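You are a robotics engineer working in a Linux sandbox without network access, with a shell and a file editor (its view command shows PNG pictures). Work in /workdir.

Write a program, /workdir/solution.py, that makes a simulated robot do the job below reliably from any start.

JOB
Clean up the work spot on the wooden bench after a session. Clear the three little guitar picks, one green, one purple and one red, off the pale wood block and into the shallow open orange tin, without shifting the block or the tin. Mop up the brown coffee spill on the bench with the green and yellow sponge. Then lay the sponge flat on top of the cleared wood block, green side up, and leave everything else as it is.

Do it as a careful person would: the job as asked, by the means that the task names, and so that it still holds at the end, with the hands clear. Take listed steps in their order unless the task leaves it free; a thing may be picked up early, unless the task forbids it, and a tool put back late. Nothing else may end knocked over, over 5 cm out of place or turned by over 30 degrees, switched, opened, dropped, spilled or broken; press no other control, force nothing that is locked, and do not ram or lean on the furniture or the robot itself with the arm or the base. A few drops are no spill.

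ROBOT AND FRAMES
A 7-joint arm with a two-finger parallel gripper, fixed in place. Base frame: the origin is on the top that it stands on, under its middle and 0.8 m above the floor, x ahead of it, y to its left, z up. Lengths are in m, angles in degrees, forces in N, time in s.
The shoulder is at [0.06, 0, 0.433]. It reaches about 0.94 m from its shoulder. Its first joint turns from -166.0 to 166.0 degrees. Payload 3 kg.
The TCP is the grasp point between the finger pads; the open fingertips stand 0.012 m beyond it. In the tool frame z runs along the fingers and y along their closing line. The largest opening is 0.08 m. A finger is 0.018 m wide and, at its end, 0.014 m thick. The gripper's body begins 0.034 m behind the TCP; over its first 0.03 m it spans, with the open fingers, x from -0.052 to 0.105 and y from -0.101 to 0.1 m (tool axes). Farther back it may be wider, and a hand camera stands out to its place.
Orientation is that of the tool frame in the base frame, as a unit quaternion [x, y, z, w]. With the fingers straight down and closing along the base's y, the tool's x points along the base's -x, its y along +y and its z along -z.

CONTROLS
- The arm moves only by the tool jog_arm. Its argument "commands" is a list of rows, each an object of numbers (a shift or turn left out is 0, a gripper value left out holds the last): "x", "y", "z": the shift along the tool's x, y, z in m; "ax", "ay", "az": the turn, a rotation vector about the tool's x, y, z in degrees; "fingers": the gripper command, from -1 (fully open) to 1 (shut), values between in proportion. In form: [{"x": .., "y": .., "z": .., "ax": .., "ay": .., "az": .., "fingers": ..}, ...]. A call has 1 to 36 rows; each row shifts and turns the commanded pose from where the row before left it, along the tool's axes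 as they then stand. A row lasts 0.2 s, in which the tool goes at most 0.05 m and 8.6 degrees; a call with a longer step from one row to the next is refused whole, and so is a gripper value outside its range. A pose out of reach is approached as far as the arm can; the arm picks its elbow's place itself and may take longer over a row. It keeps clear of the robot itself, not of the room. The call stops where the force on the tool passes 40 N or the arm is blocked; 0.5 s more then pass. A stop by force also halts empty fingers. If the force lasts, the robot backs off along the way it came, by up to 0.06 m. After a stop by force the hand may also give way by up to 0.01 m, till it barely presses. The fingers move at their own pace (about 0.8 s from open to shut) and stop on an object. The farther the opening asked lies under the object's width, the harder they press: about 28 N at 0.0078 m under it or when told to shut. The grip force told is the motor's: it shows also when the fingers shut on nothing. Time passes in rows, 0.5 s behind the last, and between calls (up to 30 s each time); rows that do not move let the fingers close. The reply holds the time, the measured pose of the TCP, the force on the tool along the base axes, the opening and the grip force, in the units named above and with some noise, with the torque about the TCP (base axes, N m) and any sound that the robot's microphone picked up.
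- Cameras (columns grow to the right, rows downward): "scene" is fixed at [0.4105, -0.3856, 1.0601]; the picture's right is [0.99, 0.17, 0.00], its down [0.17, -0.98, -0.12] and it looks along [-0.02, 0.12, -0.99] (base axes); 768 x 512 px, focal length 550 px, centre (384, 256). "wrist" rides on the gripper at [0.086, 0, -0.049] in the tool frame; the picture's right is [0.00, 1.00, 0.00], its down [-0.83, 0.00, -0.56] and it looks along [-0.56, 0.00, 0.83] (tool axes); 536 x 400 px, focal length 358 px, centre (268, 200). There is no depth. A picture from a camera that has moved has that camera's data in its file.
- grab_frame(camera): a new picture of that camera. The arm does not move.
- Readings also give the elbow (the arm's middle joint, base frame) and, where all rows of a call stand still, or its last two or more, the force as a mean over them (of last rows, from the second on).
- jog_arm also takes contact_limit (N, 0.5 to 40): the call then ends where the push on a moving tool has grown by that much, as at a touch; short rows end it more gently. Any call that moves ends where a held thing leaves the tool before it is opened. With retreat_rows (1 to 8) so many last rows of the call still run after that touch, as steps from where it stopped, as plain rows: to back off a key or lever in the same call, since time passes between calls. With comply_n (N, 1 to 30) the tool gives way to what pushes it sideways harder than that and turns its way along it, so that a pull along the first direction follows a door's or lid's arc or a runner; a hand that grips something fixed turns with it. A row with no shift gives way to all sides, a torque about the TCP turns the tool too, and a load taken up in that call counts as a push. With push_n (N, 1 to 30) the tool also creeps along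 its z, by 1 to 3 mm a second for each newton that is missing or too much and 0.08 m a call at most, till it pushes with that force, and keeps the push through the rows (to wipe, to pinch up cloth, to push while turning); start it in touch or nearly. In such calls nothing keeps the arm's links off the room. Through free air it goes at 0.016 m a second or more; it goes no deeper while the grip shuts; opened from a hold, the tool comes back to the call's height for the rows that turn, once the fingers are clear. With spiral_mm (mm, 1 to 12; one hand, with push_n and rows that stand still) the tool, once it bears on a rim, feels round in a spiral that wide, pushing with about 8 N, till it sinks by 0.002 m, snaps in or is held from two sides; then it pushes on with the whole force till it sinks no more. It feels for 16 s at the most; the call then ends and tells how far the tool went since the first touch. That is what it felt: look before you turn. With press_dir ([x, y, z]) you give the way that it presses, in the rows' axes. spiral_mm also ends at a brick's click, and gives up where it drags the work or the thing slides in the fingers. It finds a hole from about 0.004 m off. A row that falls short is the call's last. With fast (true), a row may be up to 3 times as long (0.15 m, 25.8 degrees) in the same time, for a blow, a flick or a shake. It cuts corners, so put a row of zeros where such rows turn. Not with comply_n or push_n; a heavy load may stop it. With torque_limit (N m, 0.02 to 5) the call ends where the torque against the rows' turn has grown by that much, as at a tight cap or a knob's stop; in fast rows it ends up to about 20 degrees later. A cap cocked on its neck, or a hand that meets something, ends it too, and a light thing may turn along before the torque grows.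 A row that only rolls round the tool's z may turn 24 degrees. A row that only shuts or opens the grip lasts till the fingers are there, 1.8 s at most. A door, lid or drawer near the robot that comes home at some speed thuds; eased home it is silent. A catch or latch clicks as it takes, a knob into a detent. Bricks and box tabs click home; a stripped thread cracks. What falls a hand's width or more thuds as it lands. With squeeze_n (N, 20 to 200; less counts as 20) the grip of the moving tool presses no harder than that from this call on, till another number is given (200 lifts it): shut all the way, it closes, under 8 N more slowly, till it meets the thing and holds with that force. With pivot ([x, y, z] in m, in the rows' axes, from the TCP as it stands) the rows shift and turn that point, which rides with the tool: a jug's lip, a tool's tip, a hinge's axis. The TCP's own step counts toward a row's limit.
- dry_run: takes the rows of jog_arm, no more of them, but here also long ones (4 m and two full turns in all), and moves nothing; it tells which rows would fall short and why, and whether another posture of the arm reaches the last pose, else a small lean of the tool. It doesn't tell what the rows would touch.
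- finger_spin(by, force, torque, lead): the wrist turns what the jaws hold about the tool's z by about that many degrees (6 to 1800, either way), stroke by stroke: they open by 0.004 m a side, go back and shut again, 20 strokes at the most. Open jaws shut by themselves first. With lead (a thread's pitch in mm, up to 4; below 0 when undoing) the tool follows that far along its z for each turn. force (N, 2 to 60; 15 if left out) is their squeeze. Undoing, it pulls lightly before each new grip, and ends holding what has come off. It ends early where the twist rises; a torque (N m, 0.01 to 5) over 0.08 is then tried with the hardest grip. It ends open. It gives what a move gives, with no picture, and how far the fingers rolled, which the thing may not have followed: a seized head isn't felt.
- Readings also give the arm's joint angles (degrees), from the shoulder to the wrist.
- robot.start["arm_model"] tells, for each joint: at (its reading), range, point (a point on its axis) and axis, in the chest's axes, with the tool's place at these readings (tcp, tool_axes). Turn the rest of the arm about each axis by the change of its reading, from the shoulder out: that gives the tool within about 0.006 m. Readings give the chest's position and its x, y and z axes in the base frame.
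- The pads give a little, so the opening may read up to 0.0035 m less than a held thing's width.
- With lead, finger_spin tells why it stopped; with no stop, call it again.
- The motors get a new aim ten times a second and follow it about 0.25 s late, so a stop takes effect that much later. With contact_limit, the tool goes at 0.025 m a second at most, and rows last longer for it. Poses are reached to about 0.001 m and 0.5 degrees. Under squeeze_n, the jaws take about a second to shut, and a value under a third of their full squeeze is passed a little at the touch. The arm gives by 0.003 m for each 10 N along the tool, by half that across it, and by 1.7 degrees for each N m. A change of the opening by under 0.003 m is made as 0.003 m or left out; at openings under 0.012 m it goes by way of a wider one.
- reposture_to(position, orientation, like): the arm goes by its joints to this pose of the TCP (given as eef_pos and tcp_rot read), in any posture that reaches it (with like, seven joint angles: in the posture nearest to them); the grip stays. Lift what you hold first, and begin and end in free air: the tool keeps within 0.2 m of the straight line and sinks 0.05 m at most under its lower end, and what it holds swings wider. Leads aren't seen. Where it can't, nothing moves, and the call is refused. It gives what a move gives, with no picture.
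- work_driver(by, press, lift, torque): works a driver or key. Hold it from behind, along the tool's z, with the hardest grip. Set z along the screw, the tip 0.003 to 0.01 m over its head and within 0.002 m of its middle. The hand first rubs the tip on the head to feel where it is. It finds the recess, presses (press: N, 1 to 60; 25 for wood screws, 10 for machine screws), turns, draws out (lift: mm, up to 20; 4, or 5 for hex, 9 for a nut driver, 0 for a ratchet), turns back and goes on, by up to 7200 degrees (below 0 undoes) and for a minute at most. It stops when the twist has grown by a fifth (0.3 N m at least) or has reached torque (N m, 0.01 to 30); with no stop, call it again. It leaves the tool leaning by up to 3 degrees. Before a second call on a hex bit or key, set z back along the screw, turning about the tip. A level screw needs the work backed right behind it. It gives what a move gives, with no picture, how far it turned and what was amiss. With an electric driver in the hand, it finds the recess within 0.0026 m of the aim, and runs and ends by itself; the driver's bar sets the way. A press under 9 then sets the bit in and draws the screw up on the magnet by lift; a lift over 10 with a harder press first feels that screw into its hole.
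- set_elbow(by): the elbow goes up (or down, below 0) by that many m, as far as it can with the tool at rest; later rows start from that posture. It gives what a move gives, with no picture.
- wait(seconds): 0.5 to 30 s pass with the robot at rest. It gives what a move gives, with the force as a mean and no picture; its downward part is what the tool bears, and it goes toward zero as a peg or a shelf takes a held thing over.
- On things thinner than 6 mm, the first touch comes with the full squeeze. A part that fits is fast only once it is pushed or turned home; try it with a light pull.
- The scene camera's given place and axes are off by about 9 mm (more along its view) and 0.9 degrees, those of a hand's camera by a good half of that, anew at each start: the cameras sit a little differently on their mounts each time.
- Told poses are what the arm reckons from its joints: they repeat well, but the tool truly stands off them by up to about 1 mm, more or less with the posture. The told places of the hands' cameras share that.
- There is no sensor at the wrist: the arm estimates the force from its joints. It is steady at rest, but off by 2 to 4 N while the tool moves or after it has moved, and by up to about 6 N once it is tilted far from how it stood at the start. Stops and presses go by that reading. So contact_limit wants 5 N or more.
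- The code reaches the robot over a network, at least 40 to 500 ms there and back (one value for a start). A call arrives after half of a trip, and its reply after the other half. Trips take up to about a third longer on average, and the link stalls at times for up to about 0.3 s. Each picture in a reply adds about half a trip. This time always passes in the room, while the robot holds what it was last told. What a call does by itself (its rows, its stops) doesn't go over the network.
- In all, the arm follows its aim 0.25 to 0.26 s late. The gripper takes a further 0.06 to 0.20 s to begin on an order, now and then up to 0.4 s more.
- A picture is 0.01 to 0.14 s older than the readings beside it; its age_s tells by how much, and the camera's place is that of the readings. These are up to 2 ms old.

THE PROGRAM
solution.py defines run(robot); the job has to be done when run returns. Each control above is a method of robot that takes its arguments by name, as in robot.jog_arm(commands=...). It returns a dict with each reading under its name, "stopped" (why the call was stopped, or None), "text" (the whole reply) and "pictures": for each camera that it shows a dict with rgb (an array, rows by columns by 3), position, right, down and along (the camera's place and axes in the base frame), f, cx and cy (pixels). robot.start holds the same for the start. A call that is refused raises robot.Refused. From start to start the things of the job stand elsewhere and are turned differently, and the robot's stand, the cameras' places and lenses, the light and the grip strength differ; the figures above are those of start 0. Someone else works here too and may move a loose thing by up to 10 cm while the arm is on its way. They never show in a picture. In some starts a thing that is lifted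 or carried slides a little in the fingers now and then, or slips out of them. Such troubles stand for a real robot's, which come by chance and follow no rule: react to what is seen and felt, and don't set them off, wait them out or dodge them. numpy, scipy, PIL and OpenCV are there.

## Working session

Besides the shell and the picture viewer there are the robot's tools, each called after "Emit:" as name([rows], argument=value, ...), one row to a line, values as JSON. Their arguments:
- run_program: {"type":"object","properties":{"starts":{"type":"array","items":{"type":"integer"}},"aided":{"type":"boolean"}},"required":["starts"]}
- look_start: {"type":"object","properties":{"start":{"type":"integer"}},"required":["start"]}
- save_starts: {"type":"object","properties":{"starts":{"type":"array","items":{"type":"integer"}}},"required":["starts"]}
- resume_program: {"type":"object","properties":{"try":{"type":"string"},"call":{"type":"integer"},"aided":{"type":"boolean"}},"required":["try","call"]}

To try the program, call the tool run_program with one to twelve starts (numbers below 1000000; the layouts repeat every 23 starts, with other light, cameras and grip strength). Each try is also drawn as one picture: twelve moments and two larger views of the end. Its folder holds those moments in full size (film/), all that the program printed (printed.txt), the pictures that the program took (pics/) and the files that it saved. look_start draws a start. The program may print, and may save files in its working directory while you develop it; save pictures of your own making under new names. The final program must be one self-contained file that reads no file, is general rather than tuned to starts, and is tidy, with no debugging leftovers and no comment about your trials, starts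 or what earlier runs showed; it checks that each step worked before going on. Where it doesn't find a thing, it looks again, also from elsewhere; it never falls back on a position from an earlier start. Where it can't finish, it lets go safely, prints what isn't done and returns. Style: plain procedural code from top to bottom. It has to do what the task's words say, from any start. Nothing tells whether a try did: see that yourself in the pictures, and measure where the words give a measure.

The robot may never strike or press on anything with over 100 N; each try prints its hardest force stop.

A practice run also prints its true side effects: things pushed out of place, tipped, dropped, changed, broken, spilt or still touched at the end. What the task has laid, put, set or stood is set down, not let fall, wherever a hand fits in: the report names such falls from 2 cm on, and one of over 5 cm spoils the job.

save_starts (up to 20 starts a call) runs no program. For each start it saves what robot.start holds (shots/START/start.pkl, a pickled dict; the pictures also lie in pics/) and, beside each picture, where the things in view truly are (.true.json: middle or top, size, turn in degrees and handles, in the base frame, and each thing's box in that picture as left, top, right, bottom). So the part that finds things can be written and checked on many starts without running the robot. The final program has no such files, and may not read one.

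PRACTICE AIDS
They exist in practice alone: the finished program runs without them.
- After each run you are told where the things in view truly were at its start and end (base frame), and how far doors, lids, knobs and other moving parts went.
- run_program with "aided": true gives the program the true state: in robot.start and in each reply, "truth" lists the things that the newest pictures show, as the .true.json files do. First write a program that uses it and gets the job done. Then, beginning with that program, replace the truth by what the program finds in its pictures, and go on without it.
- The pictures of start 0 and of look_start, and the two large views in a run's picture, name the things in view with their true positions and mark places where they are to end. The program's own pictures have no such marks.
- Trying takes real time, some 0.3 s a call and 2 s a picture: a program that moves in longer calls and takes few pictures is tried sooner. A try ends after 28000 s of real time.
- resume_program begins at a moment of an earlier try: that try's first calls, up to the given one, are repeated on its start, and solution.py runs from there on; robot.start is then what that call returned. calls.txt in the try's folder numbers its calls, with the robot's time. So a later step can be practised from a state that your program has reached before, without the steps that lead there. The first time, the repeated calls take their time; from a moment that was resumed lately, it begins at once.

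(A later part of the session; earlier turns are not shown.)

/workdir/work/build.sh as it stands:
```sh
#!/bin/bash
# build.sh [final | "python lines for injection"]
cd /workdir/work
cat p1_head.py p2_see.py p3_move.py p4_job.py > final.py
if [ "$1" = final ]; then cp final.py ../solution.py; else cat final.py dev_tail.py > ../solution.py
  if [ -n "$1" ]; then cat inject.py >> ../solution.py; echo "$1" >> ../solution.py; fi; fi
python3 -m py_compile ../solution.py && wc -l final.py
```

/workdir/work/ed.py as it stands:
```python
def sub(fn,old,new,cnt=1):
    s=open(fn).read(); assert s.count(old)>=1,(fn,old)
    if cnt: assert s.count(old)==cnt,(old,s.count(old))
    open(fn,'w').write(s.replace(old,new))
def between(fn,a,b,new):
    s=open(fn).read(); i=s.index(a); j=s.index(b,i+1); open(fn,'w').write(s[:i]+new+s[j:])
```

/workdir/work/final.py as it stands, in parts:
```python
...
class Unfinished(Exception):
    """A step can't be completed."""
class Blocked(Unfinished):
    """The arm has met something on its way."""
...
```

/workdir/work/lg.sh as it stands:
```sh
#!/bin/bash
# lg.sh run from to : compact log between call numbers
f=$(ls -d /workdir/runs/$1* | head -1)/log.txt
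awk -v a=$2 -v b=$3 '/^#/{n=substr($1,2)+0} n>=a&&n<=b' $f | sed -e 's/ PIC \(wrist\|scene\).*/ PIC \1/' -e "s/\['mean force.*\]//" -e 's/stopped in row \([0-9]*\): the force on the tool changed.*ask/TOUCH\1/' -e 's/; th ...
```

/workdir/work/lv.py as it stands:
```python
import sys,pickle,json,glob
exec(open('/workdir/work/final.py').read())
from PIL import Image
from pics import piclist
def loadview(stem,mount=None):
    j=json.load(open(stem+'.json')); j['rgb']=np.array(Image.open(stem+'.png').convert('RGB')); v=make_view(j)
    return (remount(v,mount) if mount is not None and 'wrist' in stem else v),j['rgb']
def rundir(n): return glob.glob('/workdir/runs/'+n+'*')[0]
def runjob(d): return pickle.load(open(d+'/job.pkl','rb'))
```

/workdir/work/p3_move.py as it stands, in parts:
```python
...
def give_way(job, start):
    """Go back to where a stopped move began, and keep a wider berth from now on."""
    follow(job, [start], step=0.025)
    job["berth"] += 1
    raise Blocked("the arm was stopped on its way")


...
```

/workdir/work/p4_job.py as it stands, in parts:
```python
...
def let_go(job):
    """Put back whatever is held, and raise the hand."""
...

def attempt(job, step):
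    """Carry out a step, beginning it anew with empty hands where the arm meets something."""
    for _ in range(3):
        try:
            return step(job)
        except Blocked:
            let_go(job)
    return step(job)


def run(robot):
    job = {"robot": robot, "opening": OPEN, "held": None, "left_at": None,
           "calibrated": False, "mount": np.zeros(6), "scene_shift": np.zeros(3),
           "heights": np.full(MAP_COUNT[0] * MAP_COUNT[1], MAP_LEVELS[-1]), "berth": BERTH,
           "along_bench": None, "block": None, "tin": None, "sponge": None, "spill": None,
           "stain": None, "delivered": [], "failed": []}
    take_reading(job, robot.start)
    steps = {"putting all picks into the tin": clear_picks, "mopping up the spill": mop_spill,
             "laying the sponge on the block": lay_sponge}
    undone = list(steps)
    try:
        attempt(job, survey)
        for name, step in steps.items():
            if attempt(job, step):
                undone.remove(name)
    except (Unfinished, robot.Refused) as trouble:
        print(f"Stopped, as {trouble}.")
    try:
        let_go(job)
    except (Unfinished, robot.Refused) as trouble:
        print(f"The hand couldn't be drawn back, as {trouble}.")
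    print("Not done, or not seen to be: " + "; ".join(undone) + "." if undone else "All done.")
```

Emit:
run_program(starts=[200,211,206,113,100,1131])

```text
start 200: the program ran to its end; ended at 135 s after 94 calls; force stops 0; side effects: none; picture: runs/039_start200/film.png
truly, at the start (base frame, m): guitar pick middle [0.386, -0.205, 0.046], turned -45.0 degrees; orange pick tin middle [0.366, -0.088, 0.01], turned -36.0 degrees; guitar pick middle [0.422, -0.24, 0.046], turned -45.0 degrees; guitar pick middle [0.439, -0.269, 0.046], turned 35.0 degrees; sponge middle [0.51, -0.623, 0.016]; wood block middle [0.423, -0.239, 0.023], turned -45.0 degrees; egg shaker middle [0.571, -0.359, 0.02], turned -15.0 degrees; metronome tempo weight middle [0.709, -0.349, 0.14], slid to 0.04 (shut 0.0, open 0.075); metronome release switch middle [0.691, -0.367, 0.036], turned to -7.0 degrees (shut -7.0, open 7.0); metronome pendulum middle [0.713, -0.345, 0.047], turned to -0.0 degrees (shut -32.0, open 32.0); backup drive erase key middle [0.578, -0.108, 0.053], slid to -0.0 (shut 0.0, open 0.002); metronome middle [0.736, -0.322, 0.11], turned -45.0 degrees; backup drive copy key middle [0.528, -0.059, 0.053], slid to -0.0 (shut 0.0, open 0.002); rechargeable cell middle [0.277, -0.05, 0.006], turned -45.0 degrees
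truly, at the end (base frame, m): guitar pick middle [0.386, -0.205, 0.046], turned -45.0 degrees; orange pick tin middle [0.366, -0.088, 0.01], turned -36.0 degrees; guitar pick middle [0.422, -0.24, 0.046], turned -44.0 degrees; guitar pick middle [0.376, -0.093, 0.005], turned 62.0 degrees; sponge middle [0.51, -0.623, 0.016]; wood block middle [0.422, -0.239, 0.023], turned -45.0 degrees; backup drive erase key middle [0.578, -0.108, 0.053], slid to -0.0 (shut 0.0, open 0.002); backup drive copy key middle [0.528, -0.059, 0.053], slid to -0.0 (shut 0.0, open 0.002); egg shaker middle [0.571, -0.359, 0.02], turned -15.0 degrees; rechargeable cell middle [0.277, -0.05, 0.006], turned -45.0 degrees; metronome tempo weight middle [0.709, -0.349, 0.14], slid to 0.04 (shut 0.0, open 0.075); backup drive middle [0.594, -0.042, 0.025], turned -45.0 degrees; rechargeable cell middle [0.251, -0.024, 0.006], turned -45.0 degrees; metronome release switch middle [0.691, -0.367, 0.036], turned to -7.0 degrees (shut -7.0, open 7.0); metronome pendulum middle [0.713, -0.345, 0.047], turned to -0.0 degrees (shut -32.0, open 32.0); metronome middle [0.736, -0.322, 0.11], turned -45.0 degrees
truly, parts that move: metronome tempo weight slides from 0 (shut) to 75 (open) mm: 40 at the start, 40 to 40 on the way, 40 at the end; metronome release switch turns from -7 (shut) to 7 (open) degrees: -7 at the start, -7 to -7 on the way, -7 at the end; metronome pendulum turns from -32 (shut) to 32 (open) degrees: -0 at the start, -0 to -0 on the way, -0 at the end; backup drive erase key slides from 0 (shut) to 2 (open) mm: -0 at the start, -0 to -0 on the way, -0 at the end; backup drive copy key slides from 0 (shut) to 2 (open) mm: -0 at the start, -0 to -0 on the way, -0 at the end; cell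 tester test key slides from 0 (shut) to 2 (open) mm: -0 at the start, -0 to -0 on the way, -0 at the end; cell charger refresh key slides from 0 (shut) to 2 (open) mm: -0 at the start, -0 to -0 on the way, -0 at the end
Stopped, as the arm was stopped on its way.
Not done, or not seen to be: putting all picks into the tin; mopping up the spill; laying the sponge on the block.
t 134.9 cpu 15

start 211: the program ran to its end; ended at 367 s after 283 calls; force stops 0; side effects: none; picture: runs/039_start211/film.png
truly, at the start (base frame, m): guitar pick middle [0.463, 0.138, 0.046], turned 117.0 degrees; orange pick tin middle [0.21, 0.308, 0.01], turned 153.0 degrees; guitar pick middle [0.49, 0.128, 0.046], turned 0.0 degrees; guitar pick middle [0.427, 0.142, 0.046], turned -59.0 degrees; sponge middle [0.654, -0.057, 0.016]; wood block middle [0.49, 0.13, 0.023], turned 0.0 degrees; backup drive erase key middle [0.485, 0.332, 0.053], slid to -0.0 (shut 0.0, open 0.002); backup drive copy key middle [0.415, 0.332, 0.053], slid to -0.0 (shut 0.0, open 0.002); metronome tempo weight middle [0.77, 0.255, 0.14], slid to 0.04 (shut 0.0, open 0.075); backup drive middle [0.45, 0.39, 0.025], turned 0.0 degrees; egg shaker middle [0.68, 0.15, 0.02], turned 30.0 degrees; metronome middle [0.77, 0.293, 0.11], turned 0.0 degrees; metronome pendulum middle [0.77, 0.26, 0.047], turned to -0.0 degrees (shut -32.0, open 32.0); metronome release switch middle [0.77, 0.229, 0.036], turned to -7.0 degrees (shut -7.0, open 7.0); rechargeable cell middle [0.253, 0.161, 0.006], turned 0.0 degrees; rechargeable cell middle [0.217, 0.161, 0.006], turned 0.0 degrees
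truly, at the end (base frame, m): guitar pick middle [0.208, 0.312, 0.005], turned -139.0 degrees; orange pick tin middle [0.21, 0.308, 0.01], turned 153.0 degrees; guitar pick middle [0.206, 0.301, 0.006], turned 56.0 degrees; guitar pick middle [0.213, 0.295, 0.008], turned 32.0 degrees; sponge middle [0.493, 0.129, 0.061]; wood block middle [0.492, 0.13, 0.023], turned 0.0 degrees; egg shaker middle [0.68, 0.15, 0.02], turned 30.0 degrees; rechargeable cell middle [0.253, 0.161, 0.006], turned 0.0 degrees; backup drive middle [0.45, 0.39, 0.025], turned 0.0 degrees; rechargeable cell middle [0.217, 0.161, 0.006], turned 0.0 degrees; metronome tempo weight middle [0.77, 0.255, 0.14], slid to 0.04 (shut 0.0, open 0.075); rechargeable cell middle [0.181, 0.161, 0.006], turned 0.0 degrees; metronome release switch middle [0.77, 0.229, 0.036], turned to -7.0 degrees (shut -7.0, open 7.0); metronome pendulum middle [0.77, 0.26, 0.047], turned to -0.0 degrees (shut -32.0, open 32.0); metronome middle [0.77, 0.293, 0.11], turned 0.0 degrees; rechargeable cell middle [0.145, 0.161, 0.006], turned 0.0 degrees
truly, parts that move: backup drive erase key slides from 0 (shut) to 2 (open) mm: -0 at the start, -0 to -0 on the way, -0 at the end; backup drive copy key slides from 0 (shut) to 2 (open) mm: -0 at the start, -0 to -0 on the way, -0 at the end; metronome tempo weight slides from 0 (shut) to 75 (open) mm: 40 at the start, 40 to 40 on the way, 40 at the end; metronome pendulum turns from -32 (shut) to 32 (open) degrees: -0 at the start, -0 to -0 on the way, -0 at the end; metronome release switch turns from -7 (shut) to 7 (open) degrees: -7 at the start, -7 to -7 on the way, -7 at the end; cell charger refresh key slides from 0 (shut) to 2 (open) mm: -0 at the start, -0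 to -0 on the way, -0 at the end; metronome winding key turns from 0 (shut) to 360 (open) degrees: 0 at the start, 0 to 0 on the way, 0 at the end
All done.
t 366.8 cpu 31

start 206: the program ran to its end; ended at 432 s after 303 calls; force stops 0; side effects: none; picture: runs/039_start206/film.png
truly, at the start (base frame, m): guitar pick middle [0.58, 0.104, 0.046], turned -29.0 degrees; orange pick tin middle [0.622, -0.031, 0.01], turned 43.0 degrees; guitar pick middle [0.6, 0.089, 0.046], turned 0.0 degrees; guitar pick middle [0.643, 0.078, 0.046], turned 128.0 degrees; sponge middle [0.92, 0.054, 0.016]; wood block middle [0.6, 0.091, 0.023], turned 0.0 degrees
truly, at the end (base frame, m): guitar pick middle [0.603, -0.01, 0.005], turned -46.0 degrees; orange pick tin middle [0.622, -0.031, 0.01], turned 43.0 degrees; guitar pick middle [0.632, -0.026, 0.006], turned 156.0 degrees; guitar pick middle [0.627, -0.034, 0.005], turned 109.0 degrees; sponge middle [0.601, 0.091, 0.061]; wood block middle [0.6, 0.092, 0.023], turned 0.0 degrees; egg shaker middle [0.79, 0.111, 0.02], turned 30.0 degrees; backup drive copy key middle [0.615, 0.332, 0.053], slid to -0.0 (shut 0.0, open 0.002); backup drive erase key middle [0.685, 0.332, 0.053], slid to -0.0 (shut 0.0, open 0.002); metronome tempo weight middle [0.88, 0.216, 0.14], slid to 0.04 (shut 0.0, open 0.075); backup drive middle [0.65, 0.39, 0.025], turned 0.0 degrees; metronome release switch middle [0.88, 0.19, 0.036], turned to -7.0 degrees (shut -7.0, open 7.0); metronome pendulum middle [0.88, 0.221, 0.047], turned to -0.0 degrees (shut -32.0, open 32.0); metronome middle [0.88, 0.254, 0.11], turned 0.0 degrees; mug middle [0.39, 0.45, 0.048], turned 40.0 degrees; metronome winding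 key middle [0.953, 0.273, 0.04], turned to 0.0 degrees (shut 0.0, open 360.0)
truly, parts that move: backup drive copy key slides from 0 (shut) to 2 (open) mm: -0 at the start, -0 to -0 on the way, -0 at the end; backup drive erase key slides from 0 (shut) to 2 (open) mm: -0 at the start, -0 to -0 on the way, -0 at the end; metronome tempo weight slides from 0 (shut) to 75 (open) mm: 40 at the start, 40 to 40 on the way, 40 at the end; metronome release switch turns from -7 (shut) to 7 (open) degrees: -7 at the start, -7 to -7 on the way, -7 at the end; metronome pendulum turns from -32 (shut) to 32 (open) degrees: -0 at the start, -0 to -0 on the way, -0 at the end; metronome winding key turns from 0 (shut) to 360 (open) degrees: 0 at the start, 0 to 0 on the way, 0 at the end; cell tester test key slides from 0 (shut) to 2 (open) mm: -0 at the start, -0 to -0 on the way, -0 at the end
All done.
t 432.0 cpu 49

start 113: the program ran to its end; ended at 309 s after 227 calls; force stops 0; side effects: none; picture: runs/039_start113/film.png
truly, at the start (base frame, m): guitar pick middle [0.41, 0.115, 0.046], turned 86.0 degrees; orange pick tin middle [0.415, 0.234, 0.01], turned -59.0 degrees; guitar pick middle [0.458, 0.128, 0.046], turned 0.0 degrees; guitar pick middle [0.491, 0.126, 0.046], turned 130.0 degrees; sponge middle [0.705, -0.085, 0.016]; wood block middle [0.458, 0.13, 0.023], turned 0.0 degrees; backup drive copy key middle [0.415, 0.332, 0.053], slid to -0.0 (shut 0.0, open 0.002); backup drive erase key middle [0.485, 0.332, 0.053], slid to -0.0 (shut 0.0, open 0.002); backup drive middle [0.45, 0.39, 0.025], turned 0.0 degrees; rechargeable cell middle [0.221, 0.161, 0.006], turned 0.0 degrees; mug middle [0.19, 0.45, 0.048], turned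 40.0 degrees; rechargeable cell middle [0.185, 0.161, 0.006], turned 0.0 degrees; metronome tempo weight middle [0.738, 0.255, 0.14], slid to 0.04 (shut 0.0, open 0.075); egg shaker middle [0.648, 0.15, 0.02], turned 30.0 degrees; rechargeable cell middle [0.149, 0.161, 0.006], turned 0.0 degrees; backup drive cord middle [0.492, 0.573, 0.034]
truly, at the end (base frame, m): guitar pick middle [0.415, 0.221, 0.005], turned 38.0 degrees; orange pick tin middle [0.415, 0.234, 0.01], turned -59.0 degrees; guitar pick middle [0.428, 0.228, 0.006], turned 23.0 degrees; guitar pick middle [0.391, 0.224, 0.006], turned 144.0 degrees; sponge middle [0.457, 0.129, 0.061]; wood block middle [0.457, 0.13, 0.023], turned 0.0 degrees; backup drive erase key middle [0.485, 0.332, 0.053], slid to -0.0 (shut 0.0, open 0.002); egg shaker middle [0.648, 0.15, 0.02], turned 30.0 degrees; rechargeable cell middle [0.221, 0.161, 0.006], turned 0.0 degrees; backup drive middle [0.45, 0.39, 0.025], turned 0.0 degrees; rechargeable cell middle [0.185, 0.161, 0.006], turned 0.0 degrees; metronome tempo weight middle [0.738, 0.255, 0.14], slid to 0.04 (shut 0.0, open 0.075); rechargeable cell middle [0.149, 0.161, 0.006], turned 0.0 degrees; metronome release switch middle [0.738, 0.229, 0.036], turned to -7.0 degrees (shut -7.0, open 7.0); metronome pendulum middle [0.738, 0.26, 0.047], turned to -0.0 degrees (shut -32.0, open 32.0); metronome middle [0.738, 0.293, 0.11], turned 0.0 degrees
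truly, parts that move: backup drive copy key slides from 0 (shut) to 2 (open) mm: -0 at the start, -0 to -0 on the way, -0 at the end; backup drive erase key slides from 0 (shut) to 2 (open) mm: -0 at the start, -0 to -0 on the way, -0 at the end; metronome tempo weight slides from 0 (shut) to 75 (open) mm: 40 at the start, 40 to 40 on the way, 40 at the end; metronome release switch turns from -7 (shut) to 7 (open) degrees: -7 at the start, -7 to -7 on the way, -7 at the end; metronome pendulum turns from -32 (shut) to 32 (open) degrees: -0 at the start, -0 to -0 on the way, -0 at the end; metronome winding key turns from 0 (shut) to 360 (open) degrees: 0 at the start, 0 to 0 on the way, 0 at the end
All done.
t 308.6 cpu 32

start 100: the program ran to its end; ended at 246 s after 175 calls; force stops 0; side effects: none; picture: runs/039_start100/film.png
truly, at the start (base frame, m): guitar pick middle [0.526, 0.078, 0.046], turned 0.0 degrees; orange pick tin middle [0.544, 0.181, 0.01], turned 0.0 degrees; guitar pick middle [0.576, 0.078, 0.046], turned 0.0 degrees; guitar pick middle [0.636, 0.093, 0.046], turned 145.0 degrees; sponge middle [0.54, -0.085, 0.016]; wood block middle [0.576, 0.08, 0.023], turned 0.0 degrees
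truly, at the end (base frame, m): guitar pick middle [0.545, 0.171, 0.006], turned 22.0 degrees; orange pick tin middle [0.544, 0.181, 0.01], turned 0.0 degrees; guitar pick middle [0.54, 0.156, 0.005], turned -23.0 degrees; guitar pick middle [0.54, 0.158, 0.007], turned -159.0 degrees; sponge middle [0.578, 0.078, 0.061]; wood block middle [0.578, 0.08, 0.023], turned 0.0 degrees; backup drive erase key middle [0.535, 0.282, 0.053], slid to -0.0 (shut 0.0, open 0.002); backup drive copy key middle [0.465, 0.282, 0.053], slid to -0.0 (shut 0.0, open 0.002); egg shaker middle [0.766, 0.1, 0.02], turned 30.0 degrees; rechargeable cell middle [0.339, 0.111, 0.006], turned 0.0 degrees; rechargeable cell middle [0.303, 0.111, 0.006], turned 0.0 degrees; backup drive middle [0.5, 0.34, 0.025], turned 0.0 degrees; metronome tempo weight middle [0.856, 0.205, 0.14], slid to 0.04 (shut 0.0, open 0.075); rechargeable cell middle [0.267, 0.111, 0.006], turned 0.0 degrees; metronome release switch middle [0.856, 0.179, 0.036], turned to -7.0 degrees (shut -7.0, open 7.0); metronome pendulum middle [0.856, 0.21, 0.047], turned to -0.0 degrees (shut -32.0, open 32.0)
truly, parts that move: backup drive erase key slides from 0 (shut) to 2 (open) mm: -0 at the start, -0 to -0 on the way, -0 at the end; metronome tempo weight slides from 0 (shut) to 75 (open) mm: 40 at the start, 40 to 40 on the way, 40 at the end; backup drive copy key slides from 0 (shut) to 2 (open) mm: -0 at the start, -0 to -0 on the way, -0 at the end; metronome release switch turns from -7 (shut) to 7 (open) degrees: -7 at the start, -7 to -7 on the way, -7 at the end; metronome pendulum turns from -32 (shut) to 32 (open) degrees: -0 at the start, -0 to -0 on the way, -0 at the end; cell tester test key slides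 from 0 (shut) to 2 (open) mm: -0 at the start, -0 to -0 on the way, -0 at the end
All done.
t 246.2 cpu 29

start 1131: the program ran to its end; ended at 480 s after 300 calls; force stops 0; side effects: none; picture: runs/039_start1131/film.png
truly, at the start (base frame, m): guitar pick middle [0.463, 0.138, 0.046], turned 117.0 degrees; orange pick tin middle [0.21, 0.308, 0.01], turned 153.0 degrees; guitar pick middle [0.49, 0.128, 0.046], turned 0.0 degrees; guitar pick middle [0.427, 0.142, 0.046], turned -59.0 degrees; sponge middle [0.654, -0.057, 0.016]; wood block middle [0.49, 0.13, 0.023], turned 0.0 degrees; backup drive erase key middle [0.485, 0.332, 0.053], slid to -0.0 (shut 0.0, open 0.002); backup drive copy key middle [0.415, 0.332, 0.053], slid to -0.0 (shut 0.0, open 0.002); egg shaker middle [0.68, 0.15, 0.02], turned 30.0 degrees; metronome tempo weight middle [0.77, 0.255, 0.14], slid to 0.04 (shut 0.0, open 0.075); rechargeable cell middle [0.253, 0.161, 0.006], turned 0.0 degrees; rechargeable cell middle [0.217, 0.161, 0.006], turned 0.0 degrees; backup drive middle [0.45, 0.39, 0.025], turned 0.0 degrees; metronome release switch middle [0.77, 0.229, 0.036], turned to -7.0 degrees (shut -7.0, open 7.0); rechargeable cell middle [0.181, 0.161, 0.006], turned 0.0 degrees; metronome pendulum middle [0.77, 0.26, 0.047], turned to -0.0 degrees (shut -32.0, open 32.0)
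truly, at the end (base frame, m): guitar pick middle [0.219, 0.307, 0.005], turned 86.0 degrees; orange pick tin middle [0.21, 0.308, 0.01], turned 153.0 degrees; guitar pick middle [0.205, 0.292, 0.006], turned 118.0 degrees; guitar pick middle [0.214, 0.316, 0.006], turned -20.0 degrees; sponge middle [0.489, 0.132, 0.061]; wood block middle [0.491, 0.131, 0.023], turned 0.0 degrees; backup drive erase key middle [0.485, 0.332, 0.053], slid to -0.0 (shut 0.0, open 0.002); egg shaker middle [0.68, 0.15, 0.02], turned 30.0 degrees; rechargeable cell middle [0.253, 0.161, 0.006], turned 0.0 degrees; backup drive middle [0.45, 0.39, 0.025], turned 0.0 degrees; rechargeable cell middle [0.217, 0.161, 0.006], turned 0.0 degrees; metronome tempo weight middle [0.77, 0.255, 0.14], slid to 0.04 (shut 0.0, open 0.075); rechargeable cell middle [0.181, 0.161, 0.006], turned 0.0 degrees; metronome release switch middle [0.77, 0.229, 0.036], turned to -7.0 degrees (shut -7.0, open 7.0); metronome pendulum middle [0.77, 0.26, 0.047], turned to -0.0 degrees (shut -32.0, open 32.0); metronome middle [0.77, 0.293, 0.11], turned 0.0 degrees
truly, parts that move: backup drive erase key slides from 0 (shut) to 2 (open) mm: -0 at the start, -0 to -0 on the way, -0 at the end; backup drive copy key slides from 0 (shut) to 2 (open) mm: -0 at the start, -0 to -0 on the way, -0 at the end; metronome tempo weight slides from 0 (shut) to 75 (open) mm: 40 at the start, 40 to 40 on the way, 40 at the end; metronome release switch turns from -7 (shut) to 7 (open) degrees: -7 at the start, -7 to -7 on the way, -7 at the end; metronome pendulum turns from -32 (shut) to 32 (open) degrees: -0 at the start, -0 to -0 on the way, -0 at the end; cell charger refresh key slides from 0 (shut) to 2 (open)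 mm: -0 at the start, -0 to -0 on the way, -0 at the end; cell tester test key slides from 0 (shut) to 2 (open) mm: -0 at the start, -0 to -0 on the way, -0 at the end; metronome winding key turns from 0 (shut) to 360 (open) degrees: 0 at the start, 0 to 0 on the way, 0 at the end
All done.
t 479.6 cpu 34
```

```bash
cd /workdir/work; python3 summ.py 039; python3 clear.py 039; ./lg.sh 039_start200 76 94 170
```

```text
039_start100 (9.3) h P h P h P notin@126 G W c.71/.71 c.84/.84 B (13.1) D wz0.022
039_start113 (11.5) h P h P h P !bump-[0.4576,0.1327,0.0575,-113.0013,-0.0309,0.2543]@100 h P notin@157 G W c.50/.50 c.87/.87 c.98/.98 B (12.8) D !bump-[0.4573,0.1288,0.0674,-179.8836,-11.9341,-0.0122]@220 wz0.021
039_start1131 (13.2) h P h P h P slip@117 <heard: thud>@117 COUNT SEARCH B (13.6) h P notin@209 G W c.54/.54 c.97/.97 B !bump-[0.3673,-0.0559,0.1702,-102.0181,-0.0721,0.0891]@249 B (13.3) G D wz0.019
039_start200 (11.8) h P !bump-[0.3709,-0.0899,0.0441,-50.8226,-0.2511,-0.2614]@62 h P !bump-[0.4251,-0.2374,0.0575,-111.1893,0.1891,0.1295]@83 !bump-[0.4255,-0.2374,0.06,-111.7613,0.2203,0.2877]@90 
039_start206 (10.2) h P h P h P h P h P !bump-[0.601,-0.0641,0.15,-123.1812,-0.1007,-0.0545]@143 h P SHIFT G !bump-[0.902,0.0656,0.0311,-22.715,35.2858,-14.0435]@207 SHIFT G SHIFT G G W c.75/.75 c.00/.00 B (12.8) D wz0.016
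039_start211 (12.9) h P h P !bump-[0.4893,0.1336,0.087,-113.2553,-0.1284,-0.2218]@78 h P !bump-[0.4889,0.135,0.1065,-112.5878,0.3495,0.0954]@102 h P h P !bump-[0.2241,0.2878,0.1296,-55.7948,-0.0953,0.3097]@184 notin@205 G W c.50/.50 c.87/.87 c.96/.96 B (12.6) D wz0.018
039_start113 L21 backup drive 10 body #81 put_pick
039_start206 L22 egg 5 body #233 grasp_sponge
#76 repo 0  t107.7 [0.431,-0.245,0.1643] y-80 p0 F [0.4,-0.6,0.5] op 0.0797 g 0.1 q [-33,16,0,147,0,17,-133]   
#77 repo 0  t109.4 [0.4256,-0.2369,0.1647] y248 p0 F [-1.0,-3.6,0.0] op 0.0797 g 0.0 q [-32,15,0,149,0,16,-100]   
#78 2  t110.6 [0.4261,-0.2384,0.1075] y248 p-0 F [-1.9,-1.9,1.7] op 0.0797 g 0.0 q [-34,26,0,146,0,9,-101]   
#79 PIC wrist
  = loose_picks  -> [{yaw:315.5,z:0.045,mf:0.1296,colour:purple,on_wood:True,xy:[0.4231,-0.2383]},{yaw:314.9,z:0.045,mf:0.191,colour:green,on_wood:True,xy:[0.3876,-0.2031
  = pinch purple [[0.4253,-0.2375,0.0573,608.4814,0.0,0.0],0.02439,0.1332] skew 23
  = hover_over_pick  -> {yaw:315.5,z:0.045,mf:0.1296,colour:purple,on_wood:True,xy:[0.4231,-0.2383],pinch:[0.4253,-0.2375,0.0573,608.4814,0.0,0.0],width:0.02439}
>> take_pick
#80 1  t113.0 [0.4255,-0.238,0.1067] y248 p-0 F [-1.3,-2.3,0.5] op 0.0317 g 0.0 q [-34,26,0,146,0,8,-101]   
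#81 3  t114.4 [0.4261,-0.238,0.0644] y248 p0 F [-1.3,-0.2,1.8] op 0.0317 g 0.1 q [-33,34,0,143,0,4,-101]   
#82 13  cont t117.3 [0.4251,-0.2375,0.0575] y249 p0 F [-2.2,-1.2,3.3] op 0.0317 g 0.1 q [-33,35,0,143,-1,2,-101] TOUCH11  
#83 1  t118.5 [0.4251,-0.2374,0.0575] y249 p0 F [-2.1,-0.6,3.1] op 0.0237 g 9.3 q [-33,35,0,143,-1,2,-101]   
INJECT bump [0.4251,-0.2374,0.0575,-111.1893,0.1891,0.1295] held
#84 2  t119.7 [0.4241,-0.237,0.0868] y249 p0 F [-1.0,-3.8,0.3] op 0.0237 g 9.7 q [-33,29,0,145,-1,6,-101]   
#85 2  t120.9 [0.4254,-0.2374,0.058] y249 p0 F [-1.4,0.1,3.0] op 0.0237 g 9.4 q [-33,35,0,142,-2,3,-100]   
>> let_go
#86 1  t121.9 [0.4245,-0.2373,0.0873] y249 p-0 F [-0.6,-2.6,0.4] op 0.0237 g 9.7 q [-34,29,1,145,-2,6,-101]   
#87 repo 0  t122.9 [0.4252,-0.2375,0.087] y249 p-0 F [-1.6,-3.5,1.5] op 0.0237 g 9.3 q [-34,29,1,145,-2,6,-101]   
#88 10  cont t125.9 [0.4256,-0.2375,0.0573] y248 p0 F [-2.0,-1.1,-0.8] op 0.0237 g 8.7 q [-33,35,0,142,-2,3,-100] TOUCH10  
#89 1  t127.0 [0.4255,-0.2374,0.0573] y248 p0 F [-2.0,-1.0,-0.7] op 0.0285 g 0.1 q [-33,35,0,142,-2,3,-100]   
#90 1  t128.0 [0.4255,-0.2374,0.06] y248 p0 F [-1.4,-1.0,-2.8] op 0.0285 g 0.1 q [-33,34,0,143,-2,3,-99]   
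INJECT bump [0.4255,-0.2374,0.06,-111.7613,0.2203,0.2877] 
#91 6  t130.0 [0.4246,-0.2372,0.2003] y248 p0 F [-0.9,-1.1,-0.6] op 0.0285 g 0.1 q [-35,8,2,150,-1,22,-100]   
#92 6  t132.0 [0.4257,-0.2376,0.0589] y248 p0 F [-0.8,0.1,0.6] op 0.0285 g 0.0 q [-34,35,0,142,-4,3,-98]   
>> let_go
#93 1  t132.9 [0.4253,-0.2377,0.0607] y248 p0 F [-1.1,-1.6,0.1] op 0.0285 g 0.0 q [-34,34,0,143,-4,3,-98]   
#94 6  t134.9 [0.4258,-0.2375,0.2001] y248 p0 F [-0.8,-1.0,0.0] op 0.0285 g 0.0 q [-37,9,4,150,-2,22,-100]   
  = let_go  -> None
```

```bash
cd /workdir/work; python3 - <<'E'
from ed import *
between('p4_job.py','def attempt(job','def run(robot','''def attempt(job, step):
    """Carry out a step, beginning it anew with empty hands where the arm meets something."""
    for again in (False, True, True, True):
        try:
            if again:
                let_go(job)
            return step(job)
        except Blocked:
            continue
    raise Unfinished("the arm keeps meeting something on its way")


''')
sub('p3_move.py','raise Blocked("the arm was stopped on its way")','raise Blocked("the arm met something on its way")')
E
./build.sh; mkdir -p old/v24; cp p?_*.py old/v24/
python3 -c "print([(n,n%23) for n in range(212,235)])"
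```

```text
1695 final.py
[(212, 5), (213, 6), (214, 7), (215, 8), (216, 9), (217, 10), (218, 11), (219, 12), (220, 13), (221, 14), (222, 15), (223, 16), (224, 17), (225, 18), (226, 19), (227, 20), (228, 21), (229, 22), (230, 0), (231, 1), (232, 2), (233, 3), (234, 4)]
```

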